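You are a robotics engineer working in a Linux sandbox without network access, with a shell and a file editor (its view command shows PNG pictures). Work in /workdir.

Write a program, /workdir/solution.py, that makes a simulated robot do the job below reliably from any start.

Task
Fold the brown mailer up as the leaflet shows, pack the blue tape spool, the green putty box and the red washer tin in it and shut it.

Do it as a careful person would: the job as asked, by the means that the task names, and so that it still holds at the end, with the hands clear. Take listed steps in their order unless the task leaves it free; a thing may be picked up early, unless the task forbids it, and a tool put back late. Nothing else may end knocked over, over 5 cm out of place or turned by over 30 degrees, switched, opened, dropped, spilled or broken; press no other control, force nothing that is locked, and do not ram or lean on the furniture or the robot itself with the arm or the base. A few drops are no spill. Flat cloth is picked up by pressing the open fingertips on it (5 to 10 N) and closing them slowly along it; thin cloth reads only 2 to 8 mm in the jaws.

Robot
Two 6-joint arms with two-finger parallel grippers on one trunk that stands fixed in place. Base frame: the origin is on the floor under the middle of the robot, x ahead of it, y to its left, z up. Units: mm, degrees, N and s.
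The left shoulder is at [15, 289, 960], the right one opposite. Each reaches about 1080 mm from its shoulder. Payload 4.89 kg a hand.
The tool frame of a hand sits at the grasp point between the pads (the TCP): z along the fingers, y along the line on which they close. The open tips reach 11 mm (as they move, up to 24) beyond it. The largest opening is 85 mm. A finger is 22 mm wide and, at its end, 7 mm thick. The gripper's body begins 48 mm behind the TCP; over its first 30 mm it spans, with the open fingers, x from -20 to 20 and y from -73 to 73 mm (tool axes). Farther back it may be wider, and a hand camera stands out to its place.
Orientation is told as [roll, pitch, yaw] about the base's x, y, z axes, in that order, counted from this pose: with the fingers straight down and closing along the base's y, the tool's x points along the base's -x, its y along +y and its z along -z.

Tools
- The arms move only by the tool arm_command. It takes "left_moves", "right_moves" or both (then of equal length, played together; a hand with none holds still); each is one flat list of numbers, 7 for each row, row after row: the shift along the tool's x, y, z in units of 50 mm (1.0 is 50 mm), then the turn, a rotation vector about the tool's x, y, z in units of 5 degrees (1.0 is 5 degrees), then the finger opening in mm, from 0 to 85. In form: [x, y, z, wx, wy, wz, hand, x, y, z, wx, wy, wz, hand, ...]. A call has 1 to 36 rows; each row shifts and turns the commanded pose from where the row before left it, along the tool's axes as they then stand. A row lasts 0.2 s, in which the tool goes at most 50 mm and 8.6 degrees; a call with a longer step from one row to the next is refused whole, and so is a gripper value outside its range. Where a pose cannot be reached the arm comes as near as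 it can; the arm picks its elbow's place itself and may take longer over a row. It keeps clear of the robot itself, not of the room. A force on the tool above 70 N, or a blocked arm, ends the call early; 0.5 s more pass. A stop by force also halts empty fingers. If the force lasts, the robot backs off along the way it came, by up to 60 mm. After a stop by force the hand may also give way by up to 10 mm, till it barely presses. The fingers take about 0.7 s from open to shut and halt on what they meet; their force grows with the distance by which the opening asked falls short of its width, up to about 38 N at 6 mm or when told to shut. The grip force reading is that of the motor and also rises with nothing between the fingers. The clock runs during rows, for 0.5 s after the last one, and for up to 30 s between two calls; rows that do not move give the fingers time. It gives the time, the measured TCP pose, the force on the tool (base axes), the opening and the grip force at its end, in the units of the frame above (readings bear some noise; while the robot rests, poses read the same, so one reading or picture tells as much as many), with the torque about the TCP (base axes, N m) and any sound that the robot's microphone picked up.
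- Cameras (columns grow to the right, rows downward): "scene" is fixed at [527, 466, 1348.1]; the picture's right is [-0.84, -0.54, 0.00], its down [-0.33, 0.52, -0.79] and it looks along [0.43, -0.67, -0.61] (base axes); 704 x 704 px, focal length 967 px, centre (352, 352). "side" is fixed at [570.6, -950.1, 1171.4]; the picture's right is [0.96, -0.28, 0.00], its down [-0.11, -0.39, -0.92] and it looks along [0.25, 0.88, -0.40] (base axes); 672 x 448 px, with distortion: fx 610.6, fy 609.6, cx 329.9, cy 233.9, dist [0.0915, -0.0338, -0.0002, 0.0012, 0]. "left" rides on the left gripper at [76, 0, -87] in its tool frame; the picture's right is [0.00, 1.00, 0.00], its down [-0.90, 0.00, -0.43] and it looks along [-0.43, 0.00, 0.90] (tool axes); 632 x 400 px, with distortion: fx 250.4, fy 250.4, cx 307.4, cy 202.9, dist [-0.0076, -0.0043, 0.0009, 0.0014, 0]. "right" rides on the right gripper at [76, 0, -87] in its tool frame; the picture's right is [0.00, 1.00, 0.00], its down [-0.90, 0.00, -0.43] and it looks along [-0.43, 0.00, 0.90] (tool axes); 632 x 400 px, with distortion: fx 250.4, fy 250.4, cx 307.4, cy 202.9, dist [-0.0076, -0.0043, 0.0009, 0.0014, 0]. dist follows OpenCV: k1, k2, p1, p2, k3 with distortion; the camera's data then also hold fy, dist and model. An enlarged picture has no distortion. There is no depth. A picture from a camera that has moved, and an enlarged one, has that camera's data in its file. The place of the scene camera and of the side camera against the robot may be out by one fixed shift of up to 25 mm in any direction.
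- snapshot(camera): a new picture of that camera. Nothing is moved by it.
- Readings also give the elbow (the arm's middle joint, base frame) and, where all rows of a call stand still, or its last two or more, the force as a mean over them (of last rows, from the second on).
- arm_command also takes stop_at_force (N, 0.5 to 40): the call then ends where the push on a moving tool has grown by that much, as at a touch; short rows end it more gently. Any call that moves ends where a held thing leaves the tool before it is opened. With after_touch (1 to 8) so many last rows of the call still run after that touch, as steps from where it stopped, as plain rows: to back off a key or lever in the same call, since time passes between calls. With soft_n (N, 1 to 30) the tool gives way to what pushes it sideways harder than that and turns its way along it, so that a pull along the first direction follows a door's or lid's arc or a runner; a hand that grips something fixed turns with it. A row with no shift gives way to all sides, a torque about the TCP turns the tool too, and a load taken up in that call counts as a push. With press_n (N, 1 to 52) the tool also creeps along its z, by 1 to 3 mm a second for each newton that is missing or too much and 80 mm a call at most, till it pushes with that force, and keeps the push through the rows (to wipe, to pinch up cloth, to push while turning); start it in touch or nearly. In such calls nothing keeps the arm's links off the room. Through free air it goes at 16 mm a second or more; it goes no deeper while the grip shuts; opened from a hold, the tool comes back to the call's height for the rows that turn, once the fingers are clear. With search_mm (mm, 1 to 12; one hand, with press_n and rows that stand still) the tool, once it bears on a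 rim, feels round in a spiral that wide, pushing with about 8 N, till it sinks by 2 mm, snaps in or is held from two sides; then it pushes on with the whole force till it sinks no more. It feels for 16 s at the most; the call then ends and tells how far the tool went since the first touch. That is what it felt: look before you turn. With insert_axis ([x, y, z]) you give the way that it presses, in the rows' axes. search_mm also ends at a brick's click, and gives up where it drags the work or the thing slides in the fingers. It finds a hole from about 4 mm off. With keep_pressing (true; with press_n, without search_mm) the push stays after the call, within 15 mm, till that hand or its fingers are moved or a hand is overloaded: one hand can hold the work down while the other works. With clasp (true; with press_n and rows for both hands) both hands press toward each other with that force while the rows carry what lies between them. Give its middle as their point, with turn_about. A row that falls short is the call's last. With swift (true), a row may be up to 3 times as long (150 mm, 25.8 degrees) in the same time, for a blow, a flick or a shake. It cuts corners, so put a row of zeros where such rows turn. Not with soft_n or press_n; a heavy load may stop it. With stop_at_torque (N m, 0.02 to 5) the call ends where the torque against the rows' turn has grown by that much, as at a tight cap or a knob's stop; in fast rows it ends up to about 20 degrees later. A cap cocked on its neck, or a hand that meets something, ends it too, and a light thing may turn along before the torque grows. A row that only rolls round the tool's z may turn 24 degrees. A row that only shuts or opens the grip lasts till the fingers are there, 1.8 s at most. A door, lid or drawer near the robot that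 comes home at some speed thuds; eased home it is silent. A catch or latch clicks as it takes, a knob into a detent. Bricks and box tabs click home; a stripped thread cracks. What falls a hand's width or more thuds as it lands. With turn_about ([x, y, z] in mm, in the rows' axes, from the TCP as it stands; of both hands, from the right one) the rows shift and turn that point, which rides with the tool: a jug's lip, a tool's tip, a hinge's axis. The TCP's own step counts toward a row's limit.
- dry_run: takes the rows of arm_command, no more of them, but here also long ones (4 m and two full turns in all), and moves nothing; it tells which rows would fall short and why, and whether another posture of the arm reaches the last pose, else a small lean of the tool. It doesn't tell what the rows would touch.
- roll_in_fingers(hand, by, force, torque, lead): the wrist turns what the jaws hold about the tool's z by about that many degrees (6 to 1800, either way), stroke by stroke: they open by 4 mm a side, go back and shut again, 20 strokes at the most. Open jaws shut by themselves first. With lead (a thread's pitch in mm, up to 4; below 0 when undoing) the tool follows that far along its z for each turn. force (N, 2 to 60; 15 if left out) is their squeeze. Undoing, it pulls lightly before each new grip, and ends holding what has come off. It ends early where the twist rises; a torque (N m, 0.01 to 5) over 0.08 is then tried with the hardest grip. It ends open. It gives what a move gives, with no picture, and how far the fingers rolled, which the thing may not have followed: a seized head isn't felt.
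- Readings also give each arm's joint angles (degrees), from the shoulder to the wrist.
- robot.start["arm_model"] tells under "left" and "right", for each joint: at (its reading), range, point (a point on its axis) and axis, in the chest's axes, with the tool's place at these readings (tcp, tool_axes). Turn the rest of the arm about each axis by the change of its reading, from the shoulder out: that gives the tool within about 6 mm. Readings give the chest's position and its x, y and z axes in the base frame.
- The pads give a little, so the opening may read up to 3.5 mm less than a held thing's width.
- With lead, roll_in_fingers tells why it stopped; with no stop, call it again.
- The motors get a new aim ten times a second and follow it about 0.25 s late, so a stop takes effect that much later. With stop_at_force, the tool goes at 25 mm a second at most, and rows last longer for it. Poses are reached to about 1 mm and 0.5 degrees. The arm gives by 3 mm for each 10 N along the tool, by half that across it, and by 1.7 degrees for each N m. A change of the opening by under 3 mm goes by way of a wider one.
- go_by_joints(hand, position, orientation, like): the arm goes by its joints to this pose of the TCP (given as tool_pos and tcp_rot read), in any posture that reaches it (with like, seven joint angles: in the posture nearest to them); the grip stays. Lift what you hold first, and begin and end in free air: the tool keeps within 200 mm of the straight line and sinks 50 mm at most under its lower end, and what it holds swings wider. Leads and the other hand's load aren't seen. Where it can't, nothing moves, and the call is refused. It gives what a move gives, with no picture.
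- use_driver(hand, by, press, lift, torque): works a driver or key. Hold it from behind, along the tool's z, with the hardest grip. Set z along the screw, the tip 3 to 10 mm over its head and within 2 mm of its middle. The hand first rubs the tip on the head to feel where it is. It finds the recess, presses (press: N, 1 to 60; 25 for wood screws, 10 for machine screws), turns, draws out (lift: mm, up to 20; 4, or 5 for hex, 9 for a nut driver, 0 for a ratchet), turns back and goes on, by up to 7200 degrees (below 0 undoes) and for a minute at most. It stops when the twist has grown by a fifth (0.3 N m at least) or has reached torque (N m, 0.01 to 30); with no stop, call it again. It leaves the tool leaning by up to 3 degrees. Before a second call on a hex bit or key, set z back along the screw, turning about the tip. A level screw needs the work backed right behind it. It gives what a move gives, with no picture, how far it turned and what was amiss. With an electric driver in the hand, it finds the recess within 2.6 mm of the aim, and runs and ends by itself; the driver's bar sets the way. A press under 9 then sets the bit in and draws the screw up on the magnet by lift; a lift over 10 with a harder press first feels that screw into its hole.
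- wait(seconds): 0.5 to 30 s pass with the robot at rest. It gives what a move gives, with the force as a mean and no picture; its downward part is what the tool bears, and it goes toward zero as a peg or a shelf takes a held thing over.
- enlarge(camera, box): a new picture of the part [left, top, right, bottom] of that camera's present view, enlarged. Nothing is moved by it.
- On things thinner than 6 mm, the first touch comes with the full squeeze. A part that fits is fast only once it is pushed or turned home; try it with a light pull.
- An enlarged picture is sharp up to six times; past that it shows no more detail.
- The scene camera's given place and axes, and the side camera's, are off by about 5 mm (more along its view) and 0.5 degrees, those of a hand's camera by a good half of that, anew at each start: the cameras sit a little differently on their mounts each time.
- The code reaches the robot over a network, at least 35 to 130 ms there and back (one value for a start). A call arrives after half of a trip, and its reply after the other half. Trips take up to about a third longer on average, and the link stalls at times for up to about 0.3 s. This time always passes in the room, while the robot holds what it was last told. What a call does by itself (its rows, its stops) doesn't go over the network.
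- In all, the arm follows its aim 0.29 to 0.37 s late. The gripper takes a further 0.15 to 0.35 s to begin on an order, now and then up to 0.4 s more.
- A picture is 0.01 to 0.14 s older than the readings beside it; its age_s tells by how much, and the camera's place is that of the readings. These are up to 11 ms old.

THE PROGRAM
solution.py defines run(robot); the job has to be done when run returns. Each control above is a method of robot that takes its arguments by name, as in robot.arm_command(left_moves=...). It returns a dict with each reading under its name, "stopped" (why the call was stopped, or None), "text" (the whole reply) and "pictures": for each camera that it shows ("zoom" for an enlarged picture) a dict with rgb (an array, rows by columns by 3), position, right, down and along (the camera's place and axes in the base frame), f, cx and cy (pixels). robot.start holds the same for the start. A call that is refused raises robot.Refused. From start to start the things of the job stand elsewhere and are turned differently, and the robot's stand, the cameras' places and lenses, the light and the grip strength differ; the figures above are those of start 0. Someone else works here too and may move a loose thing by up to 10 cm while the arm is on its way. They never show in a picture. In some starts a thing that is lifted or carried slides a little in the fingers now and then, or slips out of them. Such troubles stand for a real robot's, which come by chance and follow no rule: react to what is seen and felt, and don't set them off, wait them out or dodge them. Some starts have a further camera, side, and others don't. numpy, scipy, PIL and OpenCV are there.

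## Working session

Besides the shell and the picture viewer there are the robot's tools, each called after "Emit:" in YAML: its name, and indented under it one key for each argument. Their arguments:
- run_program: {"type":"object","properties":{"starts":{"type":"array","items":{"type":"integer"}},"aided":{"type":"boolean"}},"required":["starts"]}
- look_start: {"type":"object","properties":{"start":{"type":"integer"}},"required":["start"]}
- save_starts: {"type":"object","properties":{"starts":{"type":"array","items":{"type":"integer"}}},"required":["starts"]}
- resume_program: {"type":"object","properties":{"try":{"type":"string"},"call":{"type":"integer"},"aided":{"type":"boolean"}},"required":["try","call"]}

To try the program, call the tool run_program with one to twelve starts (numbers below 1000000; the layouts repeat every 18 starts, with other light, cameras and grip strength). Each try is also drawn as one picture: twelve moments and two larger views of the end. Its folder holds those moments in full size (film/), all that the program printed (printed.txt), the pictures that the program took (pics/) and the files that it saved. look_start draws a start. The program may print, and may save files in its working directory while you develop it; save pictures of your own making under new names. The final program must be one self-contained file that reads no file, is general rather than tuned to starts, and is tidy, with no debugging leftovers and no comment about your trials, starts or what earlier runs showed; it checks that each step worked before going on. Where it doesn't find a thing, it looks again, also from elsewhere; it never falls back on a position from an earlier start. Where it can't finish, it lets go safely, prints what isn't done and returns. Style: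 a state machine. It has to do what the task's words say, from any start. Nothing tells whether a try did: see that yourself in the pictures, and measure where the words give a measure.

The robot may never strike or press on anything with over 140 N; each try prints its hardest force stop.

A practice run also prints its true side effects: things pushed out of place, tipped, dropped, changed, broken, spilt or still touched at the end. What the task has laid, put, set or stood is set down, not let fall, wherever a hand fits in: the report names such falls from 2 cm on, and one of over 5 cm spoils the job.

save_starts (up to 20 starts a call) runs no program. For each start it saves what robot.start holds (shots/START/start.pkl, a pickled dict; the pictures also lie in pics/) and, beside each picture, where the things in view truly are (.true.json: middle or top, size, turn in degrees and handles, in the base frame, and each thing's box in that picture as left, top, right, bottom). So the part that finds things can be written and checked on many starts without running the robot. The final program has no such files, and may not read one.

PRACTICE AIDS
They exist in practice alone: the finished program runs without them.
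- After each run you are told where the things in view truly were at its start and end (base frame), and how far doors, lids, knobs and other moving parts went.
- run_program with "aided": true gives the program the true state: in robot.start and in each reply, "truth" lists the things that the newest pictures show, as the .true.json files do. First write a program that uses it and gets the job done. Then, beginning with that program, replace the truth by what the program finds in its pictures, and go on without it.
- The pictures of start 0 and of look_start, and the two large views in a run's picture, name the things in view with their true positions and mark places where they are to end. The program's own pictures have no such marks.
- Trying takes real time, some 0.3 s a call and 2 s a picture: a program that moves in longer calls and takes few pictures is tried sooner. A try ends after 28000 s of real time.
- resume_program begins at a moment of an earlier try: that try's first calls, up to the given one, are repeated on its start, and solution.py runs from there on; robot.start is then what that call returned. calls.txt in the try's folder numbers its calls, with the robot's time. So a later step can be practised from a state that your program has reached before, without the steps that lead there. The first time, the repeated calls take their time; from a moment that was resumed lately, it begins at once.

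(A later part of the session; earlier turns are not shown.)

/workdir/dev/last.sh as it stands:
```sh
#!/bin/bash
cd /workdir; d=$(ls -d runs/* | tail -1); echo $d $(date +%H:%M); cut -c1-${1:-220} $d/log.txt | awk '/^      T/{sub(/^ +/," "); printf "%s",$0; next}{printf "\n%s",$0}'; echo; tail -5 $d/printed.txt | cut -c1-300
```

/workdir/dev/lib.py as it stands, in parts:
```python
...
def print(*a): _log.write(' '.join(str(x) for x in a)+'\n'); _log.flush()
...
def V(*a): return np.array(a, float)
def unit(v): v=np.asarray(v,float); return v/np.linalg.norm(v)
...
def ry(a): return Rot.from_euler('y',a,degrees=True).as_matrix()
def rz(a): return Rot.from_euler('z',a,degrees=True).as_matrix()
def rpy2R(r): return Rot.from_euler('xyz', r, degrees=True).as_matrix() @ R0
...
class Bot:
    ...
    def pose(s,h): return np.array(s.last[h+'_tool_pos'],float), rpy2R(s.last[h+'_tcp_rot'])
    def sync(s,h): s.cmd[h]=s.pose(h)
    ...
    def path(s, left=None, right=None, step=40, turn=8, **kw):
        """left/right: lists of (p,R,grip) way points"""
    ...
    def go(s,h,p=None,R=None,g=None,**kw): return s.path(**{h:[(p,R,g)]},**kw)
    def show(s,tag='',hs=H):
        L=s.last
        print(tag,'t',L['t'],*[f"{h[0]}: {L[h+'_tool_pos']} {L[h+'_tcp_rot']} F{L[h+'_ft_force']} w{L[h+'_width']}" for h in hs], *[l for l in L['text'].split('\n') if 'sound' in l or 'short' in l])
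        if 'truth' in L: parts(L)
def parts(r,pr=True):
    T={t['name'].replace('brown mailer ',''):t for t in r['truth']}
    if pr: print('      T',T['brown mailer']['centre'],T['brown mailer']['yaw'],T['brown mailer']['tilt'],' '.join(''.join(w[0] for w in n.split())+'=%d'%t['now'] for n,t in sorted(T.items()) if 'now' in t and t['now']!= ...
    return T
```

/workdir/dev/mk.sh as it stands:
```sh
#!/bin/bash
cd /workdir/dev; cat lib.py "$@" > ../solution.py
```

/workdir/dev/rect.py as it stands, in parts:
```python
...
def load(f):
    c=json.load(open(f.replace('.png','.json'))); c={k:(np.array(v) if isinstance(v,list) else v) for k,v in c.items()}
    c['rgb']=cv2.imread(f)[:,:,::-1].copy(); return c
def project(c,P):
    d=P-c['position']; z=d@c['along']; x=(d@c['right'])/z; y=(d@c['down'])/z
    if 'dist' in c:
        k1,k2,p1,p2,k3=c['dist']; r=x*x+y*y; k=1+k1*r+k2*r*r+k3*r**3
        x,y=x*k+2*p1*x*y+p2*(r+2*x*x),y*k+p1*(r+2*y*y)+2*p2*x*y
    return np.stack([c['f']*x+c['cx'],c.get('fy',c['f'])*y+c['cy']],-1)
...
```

Emit:
run_program:
  starts: [11]
  aided: true

```text
start 11: the program ran to its end; ended at 24 s after 18 calls; force stops 0; side effects: kit box is still touched; picture: runs/007_start11/film.png
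truly, at the start (base frame, mm): brown mailer middle [754.0, -132.0, 721.0], turned -90.0 degrees; blue tape spool middle [941.0, 178.0, 728.0], turned -83.0 degrees; brown mailer inside top [758.0, -132.0, 723.0], turned -90.0 degrees; green putty box middle [895.0, -365.0, 729.0], turned -50.0 degrees; red washer tin middle [926.0, 70.0, 728.0], turned 70.0 degrees; brown mailer right front ear middle [671.0, -245.0, 721.0], turned to -0.0 degrees (shut 90.0, open 0.0); brown mailer right wall top middle [752.0, -287.0, 721.0], turned to 0.0 degrees (shut 90.0, open 0.0); brown mailer right outer wall middle [753.0, -255.0, 721.0], turned to -0.0 degrees (shut 90.0, open 0.0); brown mailer right inner wall middle [752.0, -319.0, 721.0], turned to 0.0 degrees (shut 90.0, open 0.0); brown mailer front wall middle [671.0, -131.0, 721.0], turned to 0.0 degrees (shut 90.0, open 0.0); brown mailer right back ear middle [834.0, -246.0, 721.0], turned to 0.0 degrees (shut 90.0, open 0.0); brown mailer left front ear middle [673.0, -18.0, 721.0], turned to -0.0 degrees (shut 90.0, open 0.0); brown mailer left inner wall middle [755.0, 55.0, 721.0], turned to 0.0 degrees (shut 90.0, open 0.0); brown mailer left wall top middle [755.0, 23.0, 721.0], turned to 0.0 degrees (shut 90.0, open 0.0); brown mailer back wall middle [837.0, -133.0, 721.0], turned to -0.0 degrees (shut 90.0, open 0.0); brown mailer left outer wall middle [754.0, -10.0, 721.0], turned to -0.0 degrees (shut 90.0, open 0.0)
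truly, at the end (base frame, mm): brown mailer middle [758.0, -136.0, 721.0], turned -90.0 degrees; blue tape spool middle [941.0, 178.0, 728.0], turned -83.0 degrees; brown mailer inside top [762.0, -136.0, 723.0], turned -90.0 degrees; green putty box middle [895.0, -365.0, 729.0], turned -50.0 degrees; red washer tin middle [926.0, 70.0, 728.0], turned 70.0 degrees; brown mailer front wall middle [675.0, -137.0, 721.0], turned to 0.0 degrees (shut 90.0, open 0.0); brown mailer left outer wall middle [757.0, -14.0, 722.0], turned to 0.1 degrees (shut 90.0, open 0.0); brown mailer back wall middle [841.0, -136.0, 722.0], turned to 0.0 degrees (shut 90.0, open 0.0); brown mailer right front ear middle [677.0, -251.0, 722.0], turned to 0.0 degrees (shut 90.0, open 0.0); brown mailer left front ear middle [675.0, -23.0, 722.0], turned to 0.0 degrees (shut 90.0, open 0.0); brown mailer left wall top middle [757.0, 19.0, 722.0], turned to -0.0 degrees (shut 90.0, open 0.0); brown mailer left back ear middle [839.0, -22.0, 722.0], turned to 0.0 degrees (shut 90.0, open 0.0); brown mailer left inner wall middle [756.0, 50.0, 722.0], turned to -0.0 degrees (shut 90.0, open 0.0); brown mailer right outer wall middle [759.0, -259.0, 722.0], turned to 0.1 degrees (shut 90.0, open 0.0); brown mailer right back ear middle [840.0, -249.0, 722.0], turned to 0.0 degrees (shut 90.0, open 0.0); brown mailer lid middle [922.0, -135.0, 722.0], turned to -0.0 degrees (shut 90.0, open 0.0)
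truly, parts that move: brown mailer right front ear turns from 90 (shut) to 0 (open) degrees: -0 at the start, -0 to -0 on the way, 0 at the end; brown mailer right wall top turns from 90 (shut) to 0 (open) degrees: 0 at the start, 0 to 0 on the way, 0 at the end; brown mailer right outer wall turns from 90 (shut) to 0 (open) degrees: -0 at the start, -0 to 0.1 on the way, 0.1 at the end; brown mailer right inner wall turns from 90 (shut) to 0 (open) degrees: 0 at the start, 0 to 0 on the way, 0 at the end; brown mailer front wall turns from 90 (shut) to 0 (open) degrees: 0 at the start, 0 to 6.8 on the way, 0 at the end; brown mailer right back ear turns from 90 (shut) to 0 (open) degrees: 0 at the start, 0 to 0 on the way, 0 at the end; brown mailer left front ear turns from 90 (shut) to 0 (open) degrees: -0 at the start, -0 to -0 on the way, 0 at the end; brown mailer left inner wall turns from 90 (shut) to 0 (open) degrees: 0 at the start, 0 to 0 on the way, -0 at the end
```

```bash
cd /workdir; dev/last.sh
```

```text
runs/007_start11 18:25

pin t 5.7 l: [746.9, -98.4, 745.3] [-20.3, -0.3, -0.2] F[-5.6, 12.2, 32.9] w0.1 T [756.0, -135.0, 721.0] -90.0 0 fw=0
table t 7.6 r: [625.9, -176.0, 745.0] [-0.1, 0.0, -0.1] F[0.3, 0.1, -1.1] w0.0 T [756.0, -135.0, 721.0] -90.0 0 fw=0
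edge t 8.6 r: [632.6, -175.7, 746.0] [-0.1, -0.1, -0.1] F[0.4, 0.3, -1.2] w0.0 T [756.0, -135.0, 721.0] -90.0 0 fw=0
edge t 9.6 l: [747.2, -98.9, 745.3] [-20.4, -0.3, -0.2] F[-3.8, 11.0, 32.3] w0.1 r: [632.9, -176.2, 745.5] [0.0, 0.1, 0.0] F[-2.4, 0.9, 0.6] w0.0 T [756.0, -135.0, 721.0] -90.0 0 
edge t 10.5 l: [747.2, -99.2, 745.2] [-20.4, -0.4, -0.1] F[-3.9, 9.7, 32.7] w0.1 r: [633.2, -176.5, 745.3] [0.0, 0.1, 0.0] F[-3.8, 1.3, 1.5] w0.0 T [756.0, -136.0, 721.0] -90.0 0 
edge t 11.5 l: [747.3, -99.3, 745.2] [-20.4, -0.4, -0.1] F[-4.0, 8.4, 31.9] w0.1 r: [633.5, -176.6, 745.3] [-0.1, 0.4, -0.1] F[-7.4, -1.0, 4.1] w0.0 T [756.0, -136.0, 721.0] -90.0 0 
edge t 12.4 l: [747.4, -99.4, 745.2] [-20.5, -0.4, -0.1] F[-3.2, 8.8, 32.2] w0.1 r: [633.6, -176.7, 745.3] [-0.1, 0.4, -0.1] F[-7.1, -0.8, 3.2] w0.0 T [756.0, -136.0, 721.0] -90.0 0 
edge t 13.4 l: [747.5, -99.5, 745.2] [-20.5, -0.5, -0.1] F[-2.8, 8.9, 31.8] w0.1 r: [633.6, -176.9, 745.1] [-0.2, 0.6, -0.1] F[-9.9, -3.4, 2.9] w0.0 T [756.0, -136.0, 721.0] -90.0 0 
3 t 14.4 r: [634.3, -177.3, 746.0] [-0.3, 0.6, -0.1] F[-7.4, -3.2, 0.2] w0.0 T [757.0, -136.0, 721.0] -90.0 0 fw=1
6 t 15.3 r: [634.4, -177.3, 748.3] [-0.3, 0.6, -0.2] F[-7.9, -3.3, -0.7] w0.0 T [757.0, -136.0, 721.0] -90.0 0 fw=3
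10 t 16.3 r: [635.1, -177.3, 752.0] [-0.3, 0.6, -0.1] F[-6.6, -2.1, -1.8] w0.0 T [757.0, -136.0, 721.0] -90.0 0 fw=6
20 t 17.2 r: [641.9, -177.5, 763.8] [-0.1, 0.1, -0.1] F[-0.6, -0.3, -0.2] w0.0 T [758.0, -136.0, 721.0] -90.0 0 low=0 row=0
30 t 18.2 r: [644.7, -176.9, 773.1] [-0.1, 0.0, -0.1] F[-0.2, 0.4, 0.3] w0.0 T [758.0, -136.0, 721.0] -90.0 0 low=0 row=0
40 t 19.2 r: [650.2, -176.9, 781.1] [-0.1, -0.1, -0.1] F[0.3, 0.2, 0.5] w0.0 T [758.0, -136.0, 721.0] -90.0 0 low=0 row=0
release t 20.3 r: [631.0, -177.0, 781.7] [-0.1, -0.1, -0.1] F[-0.3, -0.4, 0.9] w0.0 T [758.0, -136.0, 721.0] -90.0 0 low=0 row=0
wait t 23.9 r: [631.1, -177.1, 781.6] [-0.1, -0.1, -0.1] F[-0.2, -0.8, 0.3] w0.0 T [758.0, -136.0, 721.0] -90.0 0 low=0 row=0
```

```bash
cd /workdir/dev; cat > e3.py <<'E'
def run(robot):
    b=Bot(robot)
    c=V(720,-198,720); M=rz(5)
    RL=M@rpy2R([-35,0,0]); RR=M@rpy2R([0,-35,0])
    def tcp(tip,R): return c+M@V(*tip)-24*R[:,2]
    b.path(left=[(tcp((25,70,150),RL),RL,0),(tcp((25,70,10),RL),RL,0)],right=[(tcp((-135,-30,150),RR),RR,0),(tcp((-135,-30,-15),RR),RR,0)])
    b.last=robot.arm_command(left_moves=[0]*7*8,press_n=25,keep_pressing=True); b.show('pin',['left'])
    def at(a,r=48,off=0):
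        a=np.radians(a); return (-54-r*np.cos(a)-off*np.sin(a),-30,1.5+r*np.sin(a)-off*np.cos(a))
    def rest(tag):
        b.last=robot.wait(seconds=0.6); b.show(tag,['right'])
    b.go('right',tcp((-112,-30,-15),RR)); rest('under')
    for z in (-8,0,8): b.go('right',tcp((-112,-30,z),RR)); rest(z)
    b.go('right',tcp((-112,-30,-15),RR)); rest('rel')
    b.go('right',tcp((-112,-30,8),RR))
    for u in (-100,-90): b.go('right',tcp((u,-30,12),RR)); rest(u)
    robot.enlarge(camera='side',box=[150,150,400,400])
    b.go('right',tcp((-125,-30,12),RR)); rest('rel')
    for u,z in ((-80,15),(-72,20),(-62,25),(-52,25),(-42,25),(-32,22),(-22,18),(-15,12)):
        b.path(right=[(tcp((-85,-30,15),RR),None,None),(tcp((u,-30,z),RR),None,None)]); rest((u,z))
        b.path(right=[(tcp((-70,-30,25),RR),None,None),(tcp((-120,-30,15),RR),None,None)]); b.show('   rel',[])
    b.last=robot.wait(seconds=10); b.show('wait',[])
    robot.enlarge(camera='side',box=[150,150,400,400])
E
./mk.sh e3.py
```

```text
(no output)
```

Emit:
run_program:
  starts: [0]
  aided: true

```text
start 0: the program ran to its end; ended at 65 s after 46 calls; force stops 0; side effects: kit box is still touched; picture: runs/008_start0/film.png
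truly, at the start (base frame, mm): brown mailer middle [720.0, -198.0, 721.0], turned -85.0 degrees; blue tape spool middle [920.0, 23.0, 728.0], turned -78.0 degrees; brown mailer inside top [724.0, -198.0, 723.0], turned -85.0 degrees; green putty box middle [873.0, -464.0, 729.0], turned 18.0 degrees; red washer tin middle [1035.0, 33.0, 728.0], turned 89.0 degrees; brown mailer right front ear middle [648.0, -319.0, 721.0], turned to -0.0 degrees (shut 90.0, open 0.0); brown mailer right inner wall middle [736.0, -384.0, 721.0], turned to 0.0 degrees (shut 90.0, open 0.0); brown mailer right wall top middle [733.0, -353.0, 721.0], turned to 0.0 degrees (shut 90.0, open 0.0); brown mailer right outer wall middle [731.0, -320.0, 721.0], turned to -0.0 degrees (shut 90.0, open 0.0); brown mailer left inner wall middle [704.0, -13.0, 721.0], turned to 0.0 degrees (shut 90.0, open 0.0); brown mailer front wall middle [638.0, -206.0, 721.0], turned to -0.0 degrees (shut 90.0, open 0.0); brown mailer left front ear middle [629.0, -92.0, 721.0], turned to -0.0 degrees (shut 90.0, open 0.0); brown mailer left wall top middle [707.0, -44.0, 721.0], turned to 0.0 degrees (shut 90.0, open 0.0); brown mailer left outer wall middle [709.0, -76.0, 721.0], turned to -0.0 degrees (shut 90.0, open 0.0); brown mailer right back ear middle [811.0, -305.0, 721.0], turned to 0.0 degrees (shut 90.0, open 0.0); yellow screen middle [787.0, 305.0, 741.0], turned -90.0 degrees
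truly, at the end (base frame, mm): brown mailer middle [736.0, -211.0, 721.0], turned -77.0 degrees; blue tape spool middle [920.0, 23.0, 728.0], turned -78.0 degrees; brown mailer inside top [739.0, -210.0, 723.0], turned -77.0 degrees; green putty box middle [873.0, -464.0, 729.0], turned 18.0 degrees; red washer tin middle [1035.0, 33.0, 728.0], turned 89.0 degrees; brown mailer left outer wall middle [709.0, -91.0, 722.0], turned to 0.1 degrees (shut 90.0, open 0.0); brown mailer left back ear middle [791.0, -82.0, 722.0], turned to 0.1 degrees (shut 90.0, open 0.0); brown mailer front wall middle [655.0, -229.0, 724.0], turned to 5.7 degrees (shut 90.0, open 0.0); brown mailer left wall top middle [702.0, -60.0, 722.0], turned to -0.0 degrees (shut 90.0, open 0.0); brown mailer back wall middle [817.0, -193.0, 722.0], turned to 0.1 degrees (shut 90.0, open 0.0); brown mailer left inner wall middle [695.0, -29.0, 722.0], turned to -0.0 degrees (shut 90.0, open 0.0); brown mailer left front ear middle [631.0, -118.0, 724.0], turned to 0.0 degrees (shut 90.0, open 0.0); brown mailer right front ear middle [681.0, -339.0, 724.0], turned to -0.0 degrees (shut 90.0, open 0.0); brown mailer left lid wing middle [874.0, -74.0, 722.0], turned to 0.0 degrees (shut 90.0, open 0.0); brown mailer lid middle [896.0, -175.0, 722.0], turned to -0.1 degrees (shut 90.0, open 0.0); brown mailer right outer wall middle [762.0, -330.0, 722.0], turned to 0.1 degrees (shut 90.0, open 0.0)
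truly, parts that move: brown mailer right front ear turns from 90 (shut) to 0 (open) degrees: -0 at the start, -0 to -0 on the way, -0 at the end; brown mailer right inner wall turns from 90 (shut) to 0 (open) degrees: 0 at the start, 0 to 0 on the way, 0 at the end; brown mailer right wall top turns from 90 (shut) to 0 (open) degrees: 0 at the start, 0 to 0 on the way, -0 at the end; brown mailer right outer wall turns from 90 (shut) to 0 (open) degrees: -0 at the start, -0 to 0.2 on the way, 0.1 at the end; brown mailer left inner wall turns from 90 (shut) to 0 (open) degrees: 0 at the start, 0 to 0 on the way, -0 at the end; brown mailer front wall turns from 90 (shut) to 0 (open) degrees: -0 at the start, -0 to 23.8 on the way, 5.7 at the end; brown mailer left front ear turns from 90 (shut) to 0 (open) degrees: -0 at the start, -0 to -0 on the way, 0 at the end; brown mailer left wall top turns from 90 (shut) to 0 (open) degrees: 0 at the start, 0 to 0 on the way, -0 at the end
```

```bash
cd /workdir; dev/last.sh
```

```text
runs/008_start0 18:29

pin t 5.6 l: [740.2, -122.7, 743.7] [-35.2, -0.4, 4.9] F[-2.8, 9.4, 22.0] w0.0 T [722.0, -205.0, 721.0] -85.0 0 fw=0 row=0
under t 8.5 r: [597.1, -238.3, 725.1] [0.1, -34.9, 5.1] F[-1.9, -0.7, -0.4] w0.2 T [723.0, -205.0, 721.0] -85.0 0 fw=0 row=0
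-8 t 10.6 r: [597.0, -239.2, 730.6] [0.1, -34.9, 5.1] F[-2.0, -0.3, -2.4] w0.2 T [723.0, -206.0, 721.0] -85.0 0 fw=5 row=0
0 t 12.7 r: [596.4, -238.7, 739.1] [0.1, -34.7, 5.1] F[-1.6, -2.2, -1.9] w0.2 T [724.0, -206.0, 721.0] -84.0 0 fw=10 row=0
8 t 14.7 r: [597.6, -239.4, 746.9] [0.1, -34.8, 5.1] F[-3.6, -1.3, -3.0] w0.2 T [726.0, -207.0, 721.0] -83.0 0 bw=0 fw=15 lbe=0 low=0 row=0
rel t 16.8 r: [596.5, -238.3, 724.8] [0.1, -34.9, 5.1] F[-0.3, 0.6, -0.2] w0.2 T [726.0, -207.0, 721.0] -83.0 0 bw=0 fw=3 lbe=0 low=0 row=0
-100 t 19.7 r: [607.7, -238.3, 750.8] [0.1, -34.7, 5.0] F[-4.9, -2.4, -2.3] w0.2 T [732.0, -209.0, 721.0] -80.0 0 bw=0 fw=22 lbe=0 low=0 row=0
-90 t 21.8 r: [618.0, -237.4, 750.9] [0.1, -34.7, 5.1] F[-5.0, -1.6, -1.3] w0.2 T [736.0, -210.0, 721.0] -78.0 0 fw=23 lbe=0 low=0
rel t 24.0 r: [585.0, -239.6, 750.0] [0.1, -34.9, 5.1] F[-0.1, -0.1, 0.3] w0.2 T [736.0, -210.0, 721.0] -78.0 0 fw=7 lbe=0 low=0
(-80, 15) t 26.5 r: [629.2, -236.2, 755.4] [0.1, -34.9, 5.1] F[0.3, 0.6, 1.1] w0.2 T [736.0, -210.0, 721.0] -78.0 0 fw=7 lbe=0 low=0
   rel t 27.8 T [736.0, -210.0, 721.0] -78.0 0 fw=7 lbe=0 low=0
(-72, 20) t 30.1 r: [637.4, -236.7, 760.1] [0.1, -34.9, 5.1] F[-0.3, -0.3, 0.0] w0.2 T [736.0, -210.0, 721.0] -78.0 0 fw=7 lbe=0 low=0
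   rel t 31.6 T [736.0, -210.0, 721.0] -78.0 0 fw=7 lbe=0 low=0
(-62, 25) t 33.8 r: [646.6, -238.7, 765.8] [0.1, -34.9, 5.1] F[-0.7, -0.9, -0.4] w0.2 T [736.0, -211.0, 721.0] -78.0 0 bw=0 fw=7 lbe=0 low=0 row=0
   rel t 35.1 T [736.0, -211.0, 721.0] -78.0 0 bw=0 fw=7 lbe=0 low=0 row=0
(-52, 25) t 37.4 r: [657.2, -234.8, 764.8] [0.1, -34.9, 5.1] F[-0.3, -0.4, -0.2] w0.2 T [736.0, -211.0, 721.0] -78.0 0 bw=0 fw=7 lbe=0 low=0 row=0
   rel t 38.6 T [736.0, -211.0, 721.0] -78.0 0 bw=0 fw=7 lbe=0 low=0 row=0
(-42, 25) t 41.1 r: [667.2, -232.2, 765.7] [0.1, -34.9, 5.1] F[0.0, 0.0, 0.9] w0.2 T [736.0, -211.0, 721.0] -78.0 0 bw=0 fw=7 lbe=0 low=0 row=0
   rel t 42.4 T [736.0, -211.0, 721.0] -78.0 0 bw=0 fw=7 lbe=0 low=0 row=0
(-32, 22) t 45.0 r: [679.7, -233.2, 762.4] [0.1, -34.9, 5.1] F[0.3, 0.7, 0.3] w0.2 T [736.0, -211.0, 721.0] -78.0 0 bw=0 fw=6 lbe=0 low=0 row=0
   rel t 46.3 T [736.0, -211.0, 721.0] -78.0 0 bw=0 fw=6 lbe=0 low=0 row=0
(-22, 18) t 48.8 r: [689.9, -230.2, 759.5] [0.1, -34.9, 5.1] F[-0.1, 0.8, 1.0] w0.2 T [736.0, -211.0, 721.0] -78.0 0 bw=0 fw=6 lbe=0 low=0 row=0
   rel t 50.2 T [736.0, -211.0, 721.0] -78.0 0 bw=0 fw=6 lbe=0 low=0 row=0
(-15, 12) t 52.7 r: [694.2, -230.6, 752.0] [0.1, -34.9, 5.1] F[0.0, -0.3, 0.7] w0.2 T [736.0, -211.0, 721.0] -78.0 0 bw=0 fw=5 lbe=0 low=0 row=0
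   rel t 54.4 T [736.0, -211.0, 721.0] -78.0 0 bw=0 fw=5 lbe=0 low=0 l=0 row=0
wait t 64.9 T [736.0, -211.0, 721.0] -77.0 0 bw=0 fw=5 lbe=0 low=0 l=0 row=0
```

```bash
cd /workdir/dev; cat > e4.py <<'E'
def run(robot):
    b=Bot(robot)
    c=V(720,-198,720); M=rz(5)
    R=M@rpy2R([0,0,0])
    b.path(right=[(c+V(0,0,100),R,85),(c+V(0,0,18),R,85)])
    b.last=robot.arm_command(right_moves=[0,0,0,0,0,0,85]*5,press_n=12); b.show('press',['right']); b.sync('right')
    b.path(right=[(V(660,-150,b.cmd['right'][0][2]),rpy2R([0,0,0]),85)],step=10,turn=2,press_n=12); b.show('drag',['right']); b.sync('right')
    b.go('right',V(660,-150,850))
    T=parts(b.last); c=V(*T['brown mailer']['centre']); c[2]=720; M=rz(T['brown mailer']['yaw']+90)
    def hold(a,r=40,v=-40):
        Q=M@ry(a)
        Rt=Q@ry(-90)@rpy2R([0,0,90])
        return c+M@V(-54,v,1.5)+Q@V(-r,0,0),Rt
    b.path(right=[hold(90,140)+(40,),hold(45,140)+(40,),hold(0,120)+(40,),hold(0,45)+(40,),hold(0,45)+(0,)]); b.show('grip',['right'])
    def rest(tag):
        b.last=robot.wait(seconds=0.6); b.show((tag,b.last['right_moment']),['right'])
    rest(0)
    a0=0
    for a in (10,20,30,45,60,75,90):
        b.path(right=[hold(x,45)+(0,) for x in np.arange(a0+5,a+1,5)]); a0=a; rest(a)
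    robot.enlarge(camera='side',box=[100,100,400,400])
    for a in (80,70,60,50,40):
        b.path(right=[hold(x,45)+(0,) for x in (a+5,a)]); a0=a; rest(a)
    for a in (70,90,110,130,145):
        b.path(right=[hold(x,45)+(0,) for x in np.arange(a0+5,a+1,5)]); a0=a; rest(a)
    robot.enlarge(camera='side',box=[100,100,400,400])
    for a in (135,125,115,105):
        b.path(right=[hold(x,45)+(0,) for x in (a+5,a)]); a0=a; rest(a)
    b.path(right=[hold(105,45)+(60,),hold(105,140)+(60,)]); b.show('rel',[])
    for t in (2,5,10,30,30):
        b.last=robot.wait(seconds=t); print(t,parts(b.last,0)['front wall']['now'])
E
./mk.sh e4.py
```

```text
(no output)
```

Emit:
run_program:
  starts: [0]
  aided: true

```text
start 0: the program ran to its end; ended at 148 s after 56 calls; force stops 0; side effects: none; picture: runs/009_start0/film.png
truly, at the start (base frame, mm): brown mailer middle [720.0, -198.0, 721.0], turned -85.0 degrees; blue tape spool middle [920.0, 23.0, 728.0], turned -78.0 degrees; brown mailer inside top [724.0, -198.0, 723.0], turned -85.0 degrees; green putty box middle [873.0, -464.0, 729.0], turned 18.0 degrees; red washer tin middle [1035.0, 33.0, 728.0], turned 89.0 degrees; brown mailer right front ear middle [648.0, -319.0, 721.0], turned to -0.0 degrees (shut 90.0, open 0.0); brown mailer right inner wall middle [736.0, -384.0, 721.0], turned to 0.0 degrees (shut 90.0, open 0.0); brown mailer right wall top middle [733.0, -353.0, 721.0], turned to 0.0 degrees (shut 90.0, open 0.0); brown mailer right outer wall middle [731.0, -320.0, 721.0], turned to -0.0 degrees (shut 90.0, open 0.0); brown mailer left inner wall middle [704.0, -13.0, 721.0], turned to 0.0 degrees (shut 90.0, open 0.0); brown mailer front wall middle [638.0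, -206.0, 721.0], turned to -0.0 degrees (shut 90.0, open 0.0); brown mailer left front ear middle [629.0, -92.0, 721.0], turned to -0.0 degrees (shut 90.0, open 0.0); brown mailer left wall top middle [707.0, -44.0, 721.0], turned to 0.0 degrees (shut 90.0, open 0.0); brown mailer left outer wall middle [709.0, -76.0, 721.0], turned to -0.0 degrees (shut 90.0, open 0.0); brown mailer right back ear middle [811.0, -305.0, 721.0], turned to 0.0 degrees (shut 90.0, open 0.0); yellow screen middle [787.0, 305.0, 741.0], turned -90.0 degrees
truly, at the end (base frame, mm): brown mailer middle [677.0, -171.0, 722.0], turned -90.0 degrees; blue tape spool middle [920.0, 23.0, 728.0], turned -78.0 degrees; brown mailer inside top [681.0, -171.0, 723.0], turned -90.0 degrees; green putty box middle [873.0, -464.0, 729.0], turned 18.0 degrees; red washer tin middle [1035.0, 33.0, 728.0], turned 89.0 degrees; brown mailer front wall middle [594.0, -172.0, 722.0], turned to 0.2 degrees (shut 90.0, open 0.0); brown mailer right front ear middle [596.0, -285.0, 722.0], turned to -0.3 degrees (shut 90.0, open 0.0); brown mailer right outer wall middle [677.0, -294.0, 722.0], turned to 0.4 degrees (shut 90.0, open 0.0); brown mailer right wall top middle [678.0, -326.0, 722.0], turned to 0.0 degrees (shut 90.0, open 0.0); brown mailer back wall middle [760.0, -171.0, 721.0], turned to 0.0 degrees (shut 90.0, open 0.0); brown mailer right back ear middle [759.0, -284.0, 722.0], turned to 0.0 degrees (shut 90.0, open 0.0); brown mailer right inner wall middle [678.0, -358.0, 722.0], turned to -0.0 degrees (shut 90.0, open 0.0); brown mailer left front ear middle [595.0, -58.0, 722.0], turned to 0.3 degrees (shut 90.0, open 0.0); brown mailer left outer wall middle [676.0, -49.0, 722.0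], turned to 0.0 degrees (shut 90.0, open 0.0); brown mailer left back ear middle [758.0, -57.0, 722.0], turned to 0.4 degrees (shut 90.0, open 0.0); brown mailer left wall top middle [676.0, -16.0, 722.0], turned to -0.0 degrees (shut 90.0, open 0.0)
truly, parts that move: brown mailer right front ear turns from 90 (shut) to 0 (open) degrees: -0 at the start, -0.3 to -0 on the way, -0.3 at the end; brown mailer right inner wall turns from 90 (shut) to 0 (open) degrees: 0 at the start, 0 to 0 on the way, -0 at the end; brown mailer right wall top turns from 90 (shut) to 0 (open) degrees: 0 at the start, 0 to 0 on the way, 0 at the end; brown mailer right outer wall turns from 90 (shut) to 0 (open) degrees: -0 at the start, -0 to 0.4 on the way, 0.4 at the end; brown mailer left inner wall turns from 90 (shut) to 0 (open) degrees: 0 at the start, 0 to 0 on the way, -0 at the end; brown mailer front wall turns from 90 (shut) to 0 (open) degrees: -0 at the start, -0 to 0.2 on the way, 0.2 at the end; brown mailer left front ear turns from 90 (shut) to 0 (open) degrees: -0 at the start, -0 to 0.3 on the way, 0.3 at the end; brown mailer left wall top turns from 90 (shut) to 0 (open) degrees: 0 at the start, 0 to 0 on the way, -0 at the end
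```

```bash
cd /workdir; dev/last.sh
```

```text
runs/009_start0 18:33

press t 4.6 r: [719.6, -198.5, 733.4] [0.0, -0.1, 4.9] F[-2.9, -2.3, 13.1] w85.7 T [720.0, -198.0, 721.0] -85.0 0 
drag t 6.9 r: [663.0, -150.9, 733.0] [-0.5, -0.4, 0.4] F[3.3, -2.3, 9.9] w86.7 T [677.0, -171.0, 721.0] -90.0 0 fw=0 lbe=0 lfe=0 rfe=0 row=0 T [677.0, -171.0, 721.0] -90.0 0 fw=0 lbe=0 lfe=0 rfe=0 row=0
grip t 13.2 r: [510.3, -207.8, 759.8] [-70.3, -0.7, 89.4] F[-0.8, 0.4, 0.8] w40.0 right hand out of reach, approached as far as the arm can: row 22 (row 22: joint 4 at its end (1 is at the shoulder); short by 10.0 mm and T [677.0, -171.0, 721.0] -90.0 0 fw=0 lfe=0 rfe=0 row=0
(0, [0.02, 0.02, 0.01]) t 14.4 r: [510.5, -207.8, 759.4] [-70.3, -0.7, 89.4] F[0.3, 0.3, -0.2] w40.0 T [677.0, -171.0, 721.0] -90.0 0 fw=0 lfe=0 rfe=0 row=0
(10, [0.0, 0.03, 0.0]) t 16.7 r: [513.0, -207.5, 766.0] [-60.4, -0.2, 89.3] F[0.2, 0.1, 0.1] w0.2 T [677.0, -171.0, 721.0] -90.0 0 fw=0 lfe=0 rfe=0 row=0
(20, [0.03, 0.03, 0.01]) t 18.9 r: [518.1, -207.4, 773.0] [-50.5, -0.3, 89.2] F[0.2, -0.2, -0.3] w0.2 T [677.0, -171.0, 721.0] -90.0 0 fw=0 lfe=0 rfe=0 row=0
(30, [0.02, -0.01, -0.03]) t 21.2 r: [524.0, -208.0, 778.3] [-40.5, -0.4, 89.4] F[0.1, -0.5, 0.7] w0.2 T [677.0, -171.0, 721.0] -90.0 0 fw=0 lfe=0 rfe=0 row=0
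(45, [-0.02, 0.01, 0.02]) t 23.8 r: [533.5, -208.2, 784.8] [-25.4, -0.3, 89.3] F[0.7, -0.3, 0.6] w0.2 T [677.0, -171.0, 721.0] -90.0 0 fw=0 lfe=0 rfe=0 row=0
(60, [0.0, -0.01, 0.0]) t 26.2 r: [544.4, -208.2, 789.2] [-10.2, -0.4, 89.4] F[0.1, -0.6, -0.7] w0.2 T [677.0, -171.0, 721.0] -90.0 0 fw=0 lfe=0 rfe=0 row=0
(75, [0.01, -0.02, -0.03]) t 28.7 r: [556.8, -207.8, 789.3] [4.6, -0.2, 89.2] F[0.1, -0.9, 0.6] w0.2 T [677.0, -171.0, 721.0] -90.0 0 fw=0 lbe=0 lfe=0 rfe=0 row=0
(90, [0.01, 0.0, -0.02]) t 31.2 r: [567.7, -208.2, 786.5] [19.7, -0.5, 89.5] F[-1.0, -0.1, 0.1] w0.2 T [677.0, -171.0, 721.0] -90.0 0 fw=0 lbe=0 lfe=0 rfe=0 row=0
(80, [-0.02, 0.01, -0.03]) t 33.6 r: [560.4, -208.5, 788.7] [9.6, -0.3, 89.6] F[0.0, -0.1, 0.4] w0.2 T [677.0, -171.0, 721.0] -90.0 0 fw=0 lbe=0 lfe=0 rfe=0 row=0
(70, [0.06, -0.04, -0.03]) t 35.8 r: [552.5, -208.7, 788.8] [-0.3, -0.6, 89.7] F[-0.8, -0.6, 1.2] w0.2 T [677.0, -171.0, 721.0] -90.0 0 fw=0 lbe=0 lfe=0 rfe=0 row=0
(60, [-0.01, -0.03, -0.01]) t 38.1 r: [544.4, -208.9, 788.2] [-10.4, -0.6, 89.6] F[0.2, 0.2, 0.0] w0.2 T [677.0, -171.0, 721.0] -90.0 0 fw=0 lfe=0 rfe=0 row=0
(50, [-0.01, -0.01, 0.02]) t 40.4 r: [537.8, -207.6, 786.4] [-20.4, -0.3, 89.7] F[-0.4, 0.1, -0.2] w0.2 T [677.0, -171.0, 721.0] -90.0 0 fw=0 lfe=0 rfe=0 row=0
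(40, [0.0, -0.01, 0.06]) t 42.8 r: [531.1, -208.4, 783.4] [-30.3, -0.4, 89.5] F[-0.2, 1.2, 0.7] w0.2 T [677.0, -171.0, 721.0] -90.0 0 fw=0 lfe=0 rfe=0 row=0
(70, [0.01, 0.0, 0.02]) t 45.9 r: [551.9, -208.9, 789.5] [-0.4, -0.6, 89.3] F[-0.5, 0.2, -0.1] w0.2 T [677.0, -171.0, 721.0] -90.0 0 fw=0 lbe=0 lfe=0 rfe=0 row=0
(90, [-0.01, 0.0, -0.03]) t 48.6 r: [567.3, -208.7, 786.0] [19.6, -0.5, 89.3] F[0.9, -0.4, -0.7] w0.2 T [677.0, -171.0, 721.0] -90.0 0 fw=0 lbe=0 lfe=0 rfe=0 row=0
(110, [-0.02, -0.05, 0.02]) t 51.2 r: [581.1, -208.9, 778.0] [39.6, -0.4, 89.4] F[-0.7, 0.0, -0.2] w0.2 T [677.0, -171.0, 721.0] -90.0 0 fw=0 lbe=0 lfe=0 rfe=0 row=0
(130, [-0.01, 0.02, 0.0]) t 53.9 r: [591.2, -209.9, 766.8] [59.7, -0.6, 89.2] F[0.0, -0.3, -0.8] w0.2 T [677.0, -171.0, 721.0] -90.0 0 fw=0 lbe=0 lfe=0 rfe=0 row=0
(145, [-0.2, -1.51, -0.05]) t 56.3 r: [596.1, -208.3, 761.8] [72.0, 0.0, 89.4] F[-3.3, -0.9, 20.6] w0.2 T [677.0, -171.0, 721.0] -90.0 0 fw=0 lbe=0 lfe=0 low=0 rfe=0 row=0
(135, [0.01, -0.02, 0.02]) t 58.7 r: [592.9, -208.7, 762.7] [64.5, -0.4, 89.4] F[0.6, 0.6, 0.4] w0.2 T [677.0, -171.0, 722.0] -90.0 0 fw=0 lbe=0 lfe=0 rfe=0 row=0
(125, [0.02, -0.02, -0.01]) t 61.0 r: [589.3, -208.8, 769.6] [54.9, -0.5, 89.5] F[0.4, -0.1, -0.2] w0.2 T [677.0, -171.0, 722.0] -90.0 0 fw=0 lbe=0 lfe=0 rfe=0 row=0
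(115, [0.01, 0.0, -0.02]) t 63.2 r: [584.0, -208.4, 775.2] [44.9, -0.4, 89.6] F[-0.9, 0.2, -0.4] w0.2 T [677.0, -171.0, 722.0] -90.0 0 fw=0 lbe=0 lfe=0 rfe=0 row=0
(105, [-0.03, 0.0, 0.02]) t 65.5 r: [577.8, -209.0, 780.5] [34.8, -0.3, 89.6] F[0.1, -0.1, -0.4] w0.2 T [677.0, -171.0, 722.0] -90.0 0 fw=0 lbe=0 lfe=0 rfe=0 row=0
rel t 67.7 T [677.0, -171.0, 722.0] -90.0 0 fw=0 lbe=0 lfe=0 rfe=0 row=0
2 0.2
5 0.2
10 0.2
30 0.2
30 0.2
```

```bash
cd /workdir/dev; cat > e5.py <<'E'
def run(robot):
    b=Bot(robot)
    c=robot.start['pictures']['side']
    p=V(680,-500,900); ctr=p+V(0,0,50)
    d=unit(c['position']-ctr); z=unit(V(0,0,-1)-d*(d@V(0,0,-1)))
    R1=np.stack([d,np.cross(z,d),z],1); R2=R1@rz(90)
    q=ctr-c['position']; u=c['f']*(q@c['right'])/(q@c['along'])+c['cx']; v=c['f']*(q@c['down'])/(q@c['along'])+c['cy']
    out=[]
    for R,g in ((R1,0),(R1,40),(R1,85),(R2,0)):
        b.go('right',p,R,g); b.last=robot.wait(seconds=1)
        r=robot.enlarge(camera='side',box=[int(u-170),int(max(0,v-150)),int(u+170),int(v+110)]); b.show(g)
        out.append((b.pose('right'),r['pictures']['zoom']))
    pickle.dump(out,open('hand.pkl','wb'))
E
./mk.sh e5.py
```

```text
(no output)
```

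Emit:
run_program:
  starts: [0]

```text
start 0: the program ran to its end; ended at 15 s after 12 calls; force stops 0; side effects: none; picture: runs/010_start0/film.png
truly, at the start (base frame, mm): brown mailer middle [720.0, -198.0, 721.0], turned -85.0 degrees; blue tape spool middle [920.0, 23.0, 728.0], turned -78.0 degrees; brown mailer inside top [724.0, -198.0, 723.0], turned -85.0 degrees; green putty box middle [873.0, -464.0, 729.0], turned 18.0 degrees; red washer tin middle [1035.0, 33.0, 728.0], turned 89.0 degrees; brown mailer right front ear middle [648.0, -319.0, 721.0], turned to -0.0 degrees (shut 90.0, open 0.0); brown mailer right inner wall middle [736.0, -384.0, 721.0], turned to 0.0 degrees (shut 90.0, open 0.0); brown mailer right wall top middle [733.0, -353.0, 721.0], turned to 0.0 degrees (shut 90.0, open 0.0); brown mailer right outer wall middle [731.0, -320.0, 721.0], turned to -0.0 degrees (shut 90.0, open 0.0); brown mailer left inner wall middle [704.0, -13.0, 721.0], turned to 0.0 degrees (shut 90.0, open 0.0); brown mailer front wall middle [638.0, -206.0, 721.0], turned to -0.0 degrees (shut 90.0, open 0.0); brown mailer left front ear middle [629.0, -92.0, 721.0], turned to -0.0 degrees (shut 90.0, open 0.0); brown mailer left wall top middle [707.0, -44.0, 721.0], turned to 0.0 degrees (shut 90.0, open 0.0); brown mailer left outer wall middle [709.0, -76.0, 721.0], turned to -0.0 degrees (shut 90.0, open 0.0); brown mailer right back ear middle [811.0, -305.0, 721.0], turned to 0.0 degrees (shut 90.0, open 0.0); yellow screen middle [787.0, 305.0, 741.0], turned -90.0 degrees
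truly, at the end (base frame, mm): brown mailer middle [720.0, -198.0, 721.0], turned -85.0 degrees; blue tape spool middle [920.0, 23.0, 728.0], turned -78.0 degrees; brown mailer inside top [724.0, -198.0, 723.0], turned -85.0 degrees; green putty box middle [873.0, -464.0, 729.0], turned 18.0 degrees; red washer tin middle [1035.0, 33.0, 728.0], turned 89.0 degrees; brown mailer right inner wall middle [736.0, -384.0, 721.0], turned to 0.0 degrees (shut 90.0, open 0.0); brown mailer right wall top middle [733.0, -353.0, 721.0], turned to 0.0 degrees (shut 90.0, open 0.0); brown mailer right front ear middle [648.0, -319.0, 721.0], turned to -0.0 degrees (shut 90.0, open 0.0); brown mailer right outer wall middle [731.0, -320.0, 721.0], turned to -0.0 degrees (shut 90.0, open 0.0); brown mailer right back ear middle [811.0, -305.0, 721.0], turned to 0.0 degrees (shut 90.0, open 0.0); brown mailer left inner wall middle [704.0, -13.0, 721.0], turned to 0.0 degrees (shut 90.0, open 0.0); brown mailer left front ear middle [629.0, -92.0, 721.0], turned to -0.0 degrees (shut 90.0, open 0.0); brown mailer left wall top middle [707.0, -44.0, 721.0], turned to 0.0 degrees (shut 90.0, open 0.0); brown mailer left outer wall middle [709.0, -76.0, 721.0], turned to -0.0 degrees (shut 90.0, open 0.0); brown mailer front wall middle [638.0, -206.0, 721.0], turned to -0.0 degrees (shut 90.0, open 0.0); brown mailer right lid wing middle [893.0, -287.0, 721.0], turned to 0.0 degrees (shut 90.0, open 0.0)
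truly, parts that move: brown mailer right front ear turns from 90 (shut) to 0 (open) degrees: -0 at the start, -0 to -0 on the way, -0 at the end; brown mailer right inner wall turns from 90 (shut) to 0 (open) degrees: 0 at the start, 0 to 0 on the way, 0 at the end; brown mailer right wall top turns from 90 (shut) to 0 (open) degrees: 0 at the start, 0 to 0 on the way, 0 at the end; brown mailer right outer wall turns from 90 (shut) to 0 (open) degrees: -0 at the start, -0 to -0 on the way, -0 at the end; brown mailer left inner wall turns from 90 (shut) to 0 (open) degrees: 0 at the start, 0 to 0 on the way, 0 at the end; brown mailer front wall turns from 90 (shut) to 0 (open) degrees: -0 at the start, -0 to -0 on the way, -0 at the end; brown mailer left front ear turns from 90 (shut) to 0 (open) degrees: -0 at the start, -0 to -0 on the way, -0 at the end; brown mailer left wall top turns from 90 (shut) to 0 (open) degrees: 0 at the start, 0 to 0 on the way, 0 at the end
```

```bash
cd /workdir; cat > dev/t1.py <<'E'
import pickle,glob,cv2,numpy as np,sys
sys.path.insert(0,'dev'); from rect import project
O=pickle.load(open(sorted(glob.glob('runs/*/hand.pkl'))[-1],'rb')); ims=[]
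for k,((p,R),c) in enumerate(O):
    s=3.5; a=np.arange(-110,110,1/s); z=np.arange(-160,50,1/s); A,Z=np.meshgrid(a,z)
    P=p+A[...,None]*R[:,1 if k<3 else 0]+Z[...,None]*R[:,2]
    q=project(c,P).astype(np.float32); im=cv2.remap(c['rgb'],q[...,0],q[...,1],cv2.INTER_CUBIC)
    im=(255*(im/255.)**0.55).astype(np.uint8)
    for x in range(-100,110,20):
        for zz in range(-160,50,20): cv2.circle(im,(int((x+110)*s),int((zz+160)*s)),2,(255,0,0),-1)
        cv2.putText(im,str(x),(int((x+110)*s)-10,int(208*s)),0,0.45,(255,255,0))
    for zz in range(-160,50,20): cv2.putText(im,str(zz),(0,int((zz+160)*s)+5),0,0.45,(255,255,0))
    ims.append(im)
cv2.imwrite('m.png',np.vstack([np.hstack(ims[:2]),np.hstack(ims[2:])])[:,:,::-1])
E
python3 dev/t1.py
```

```text
(no output)
```

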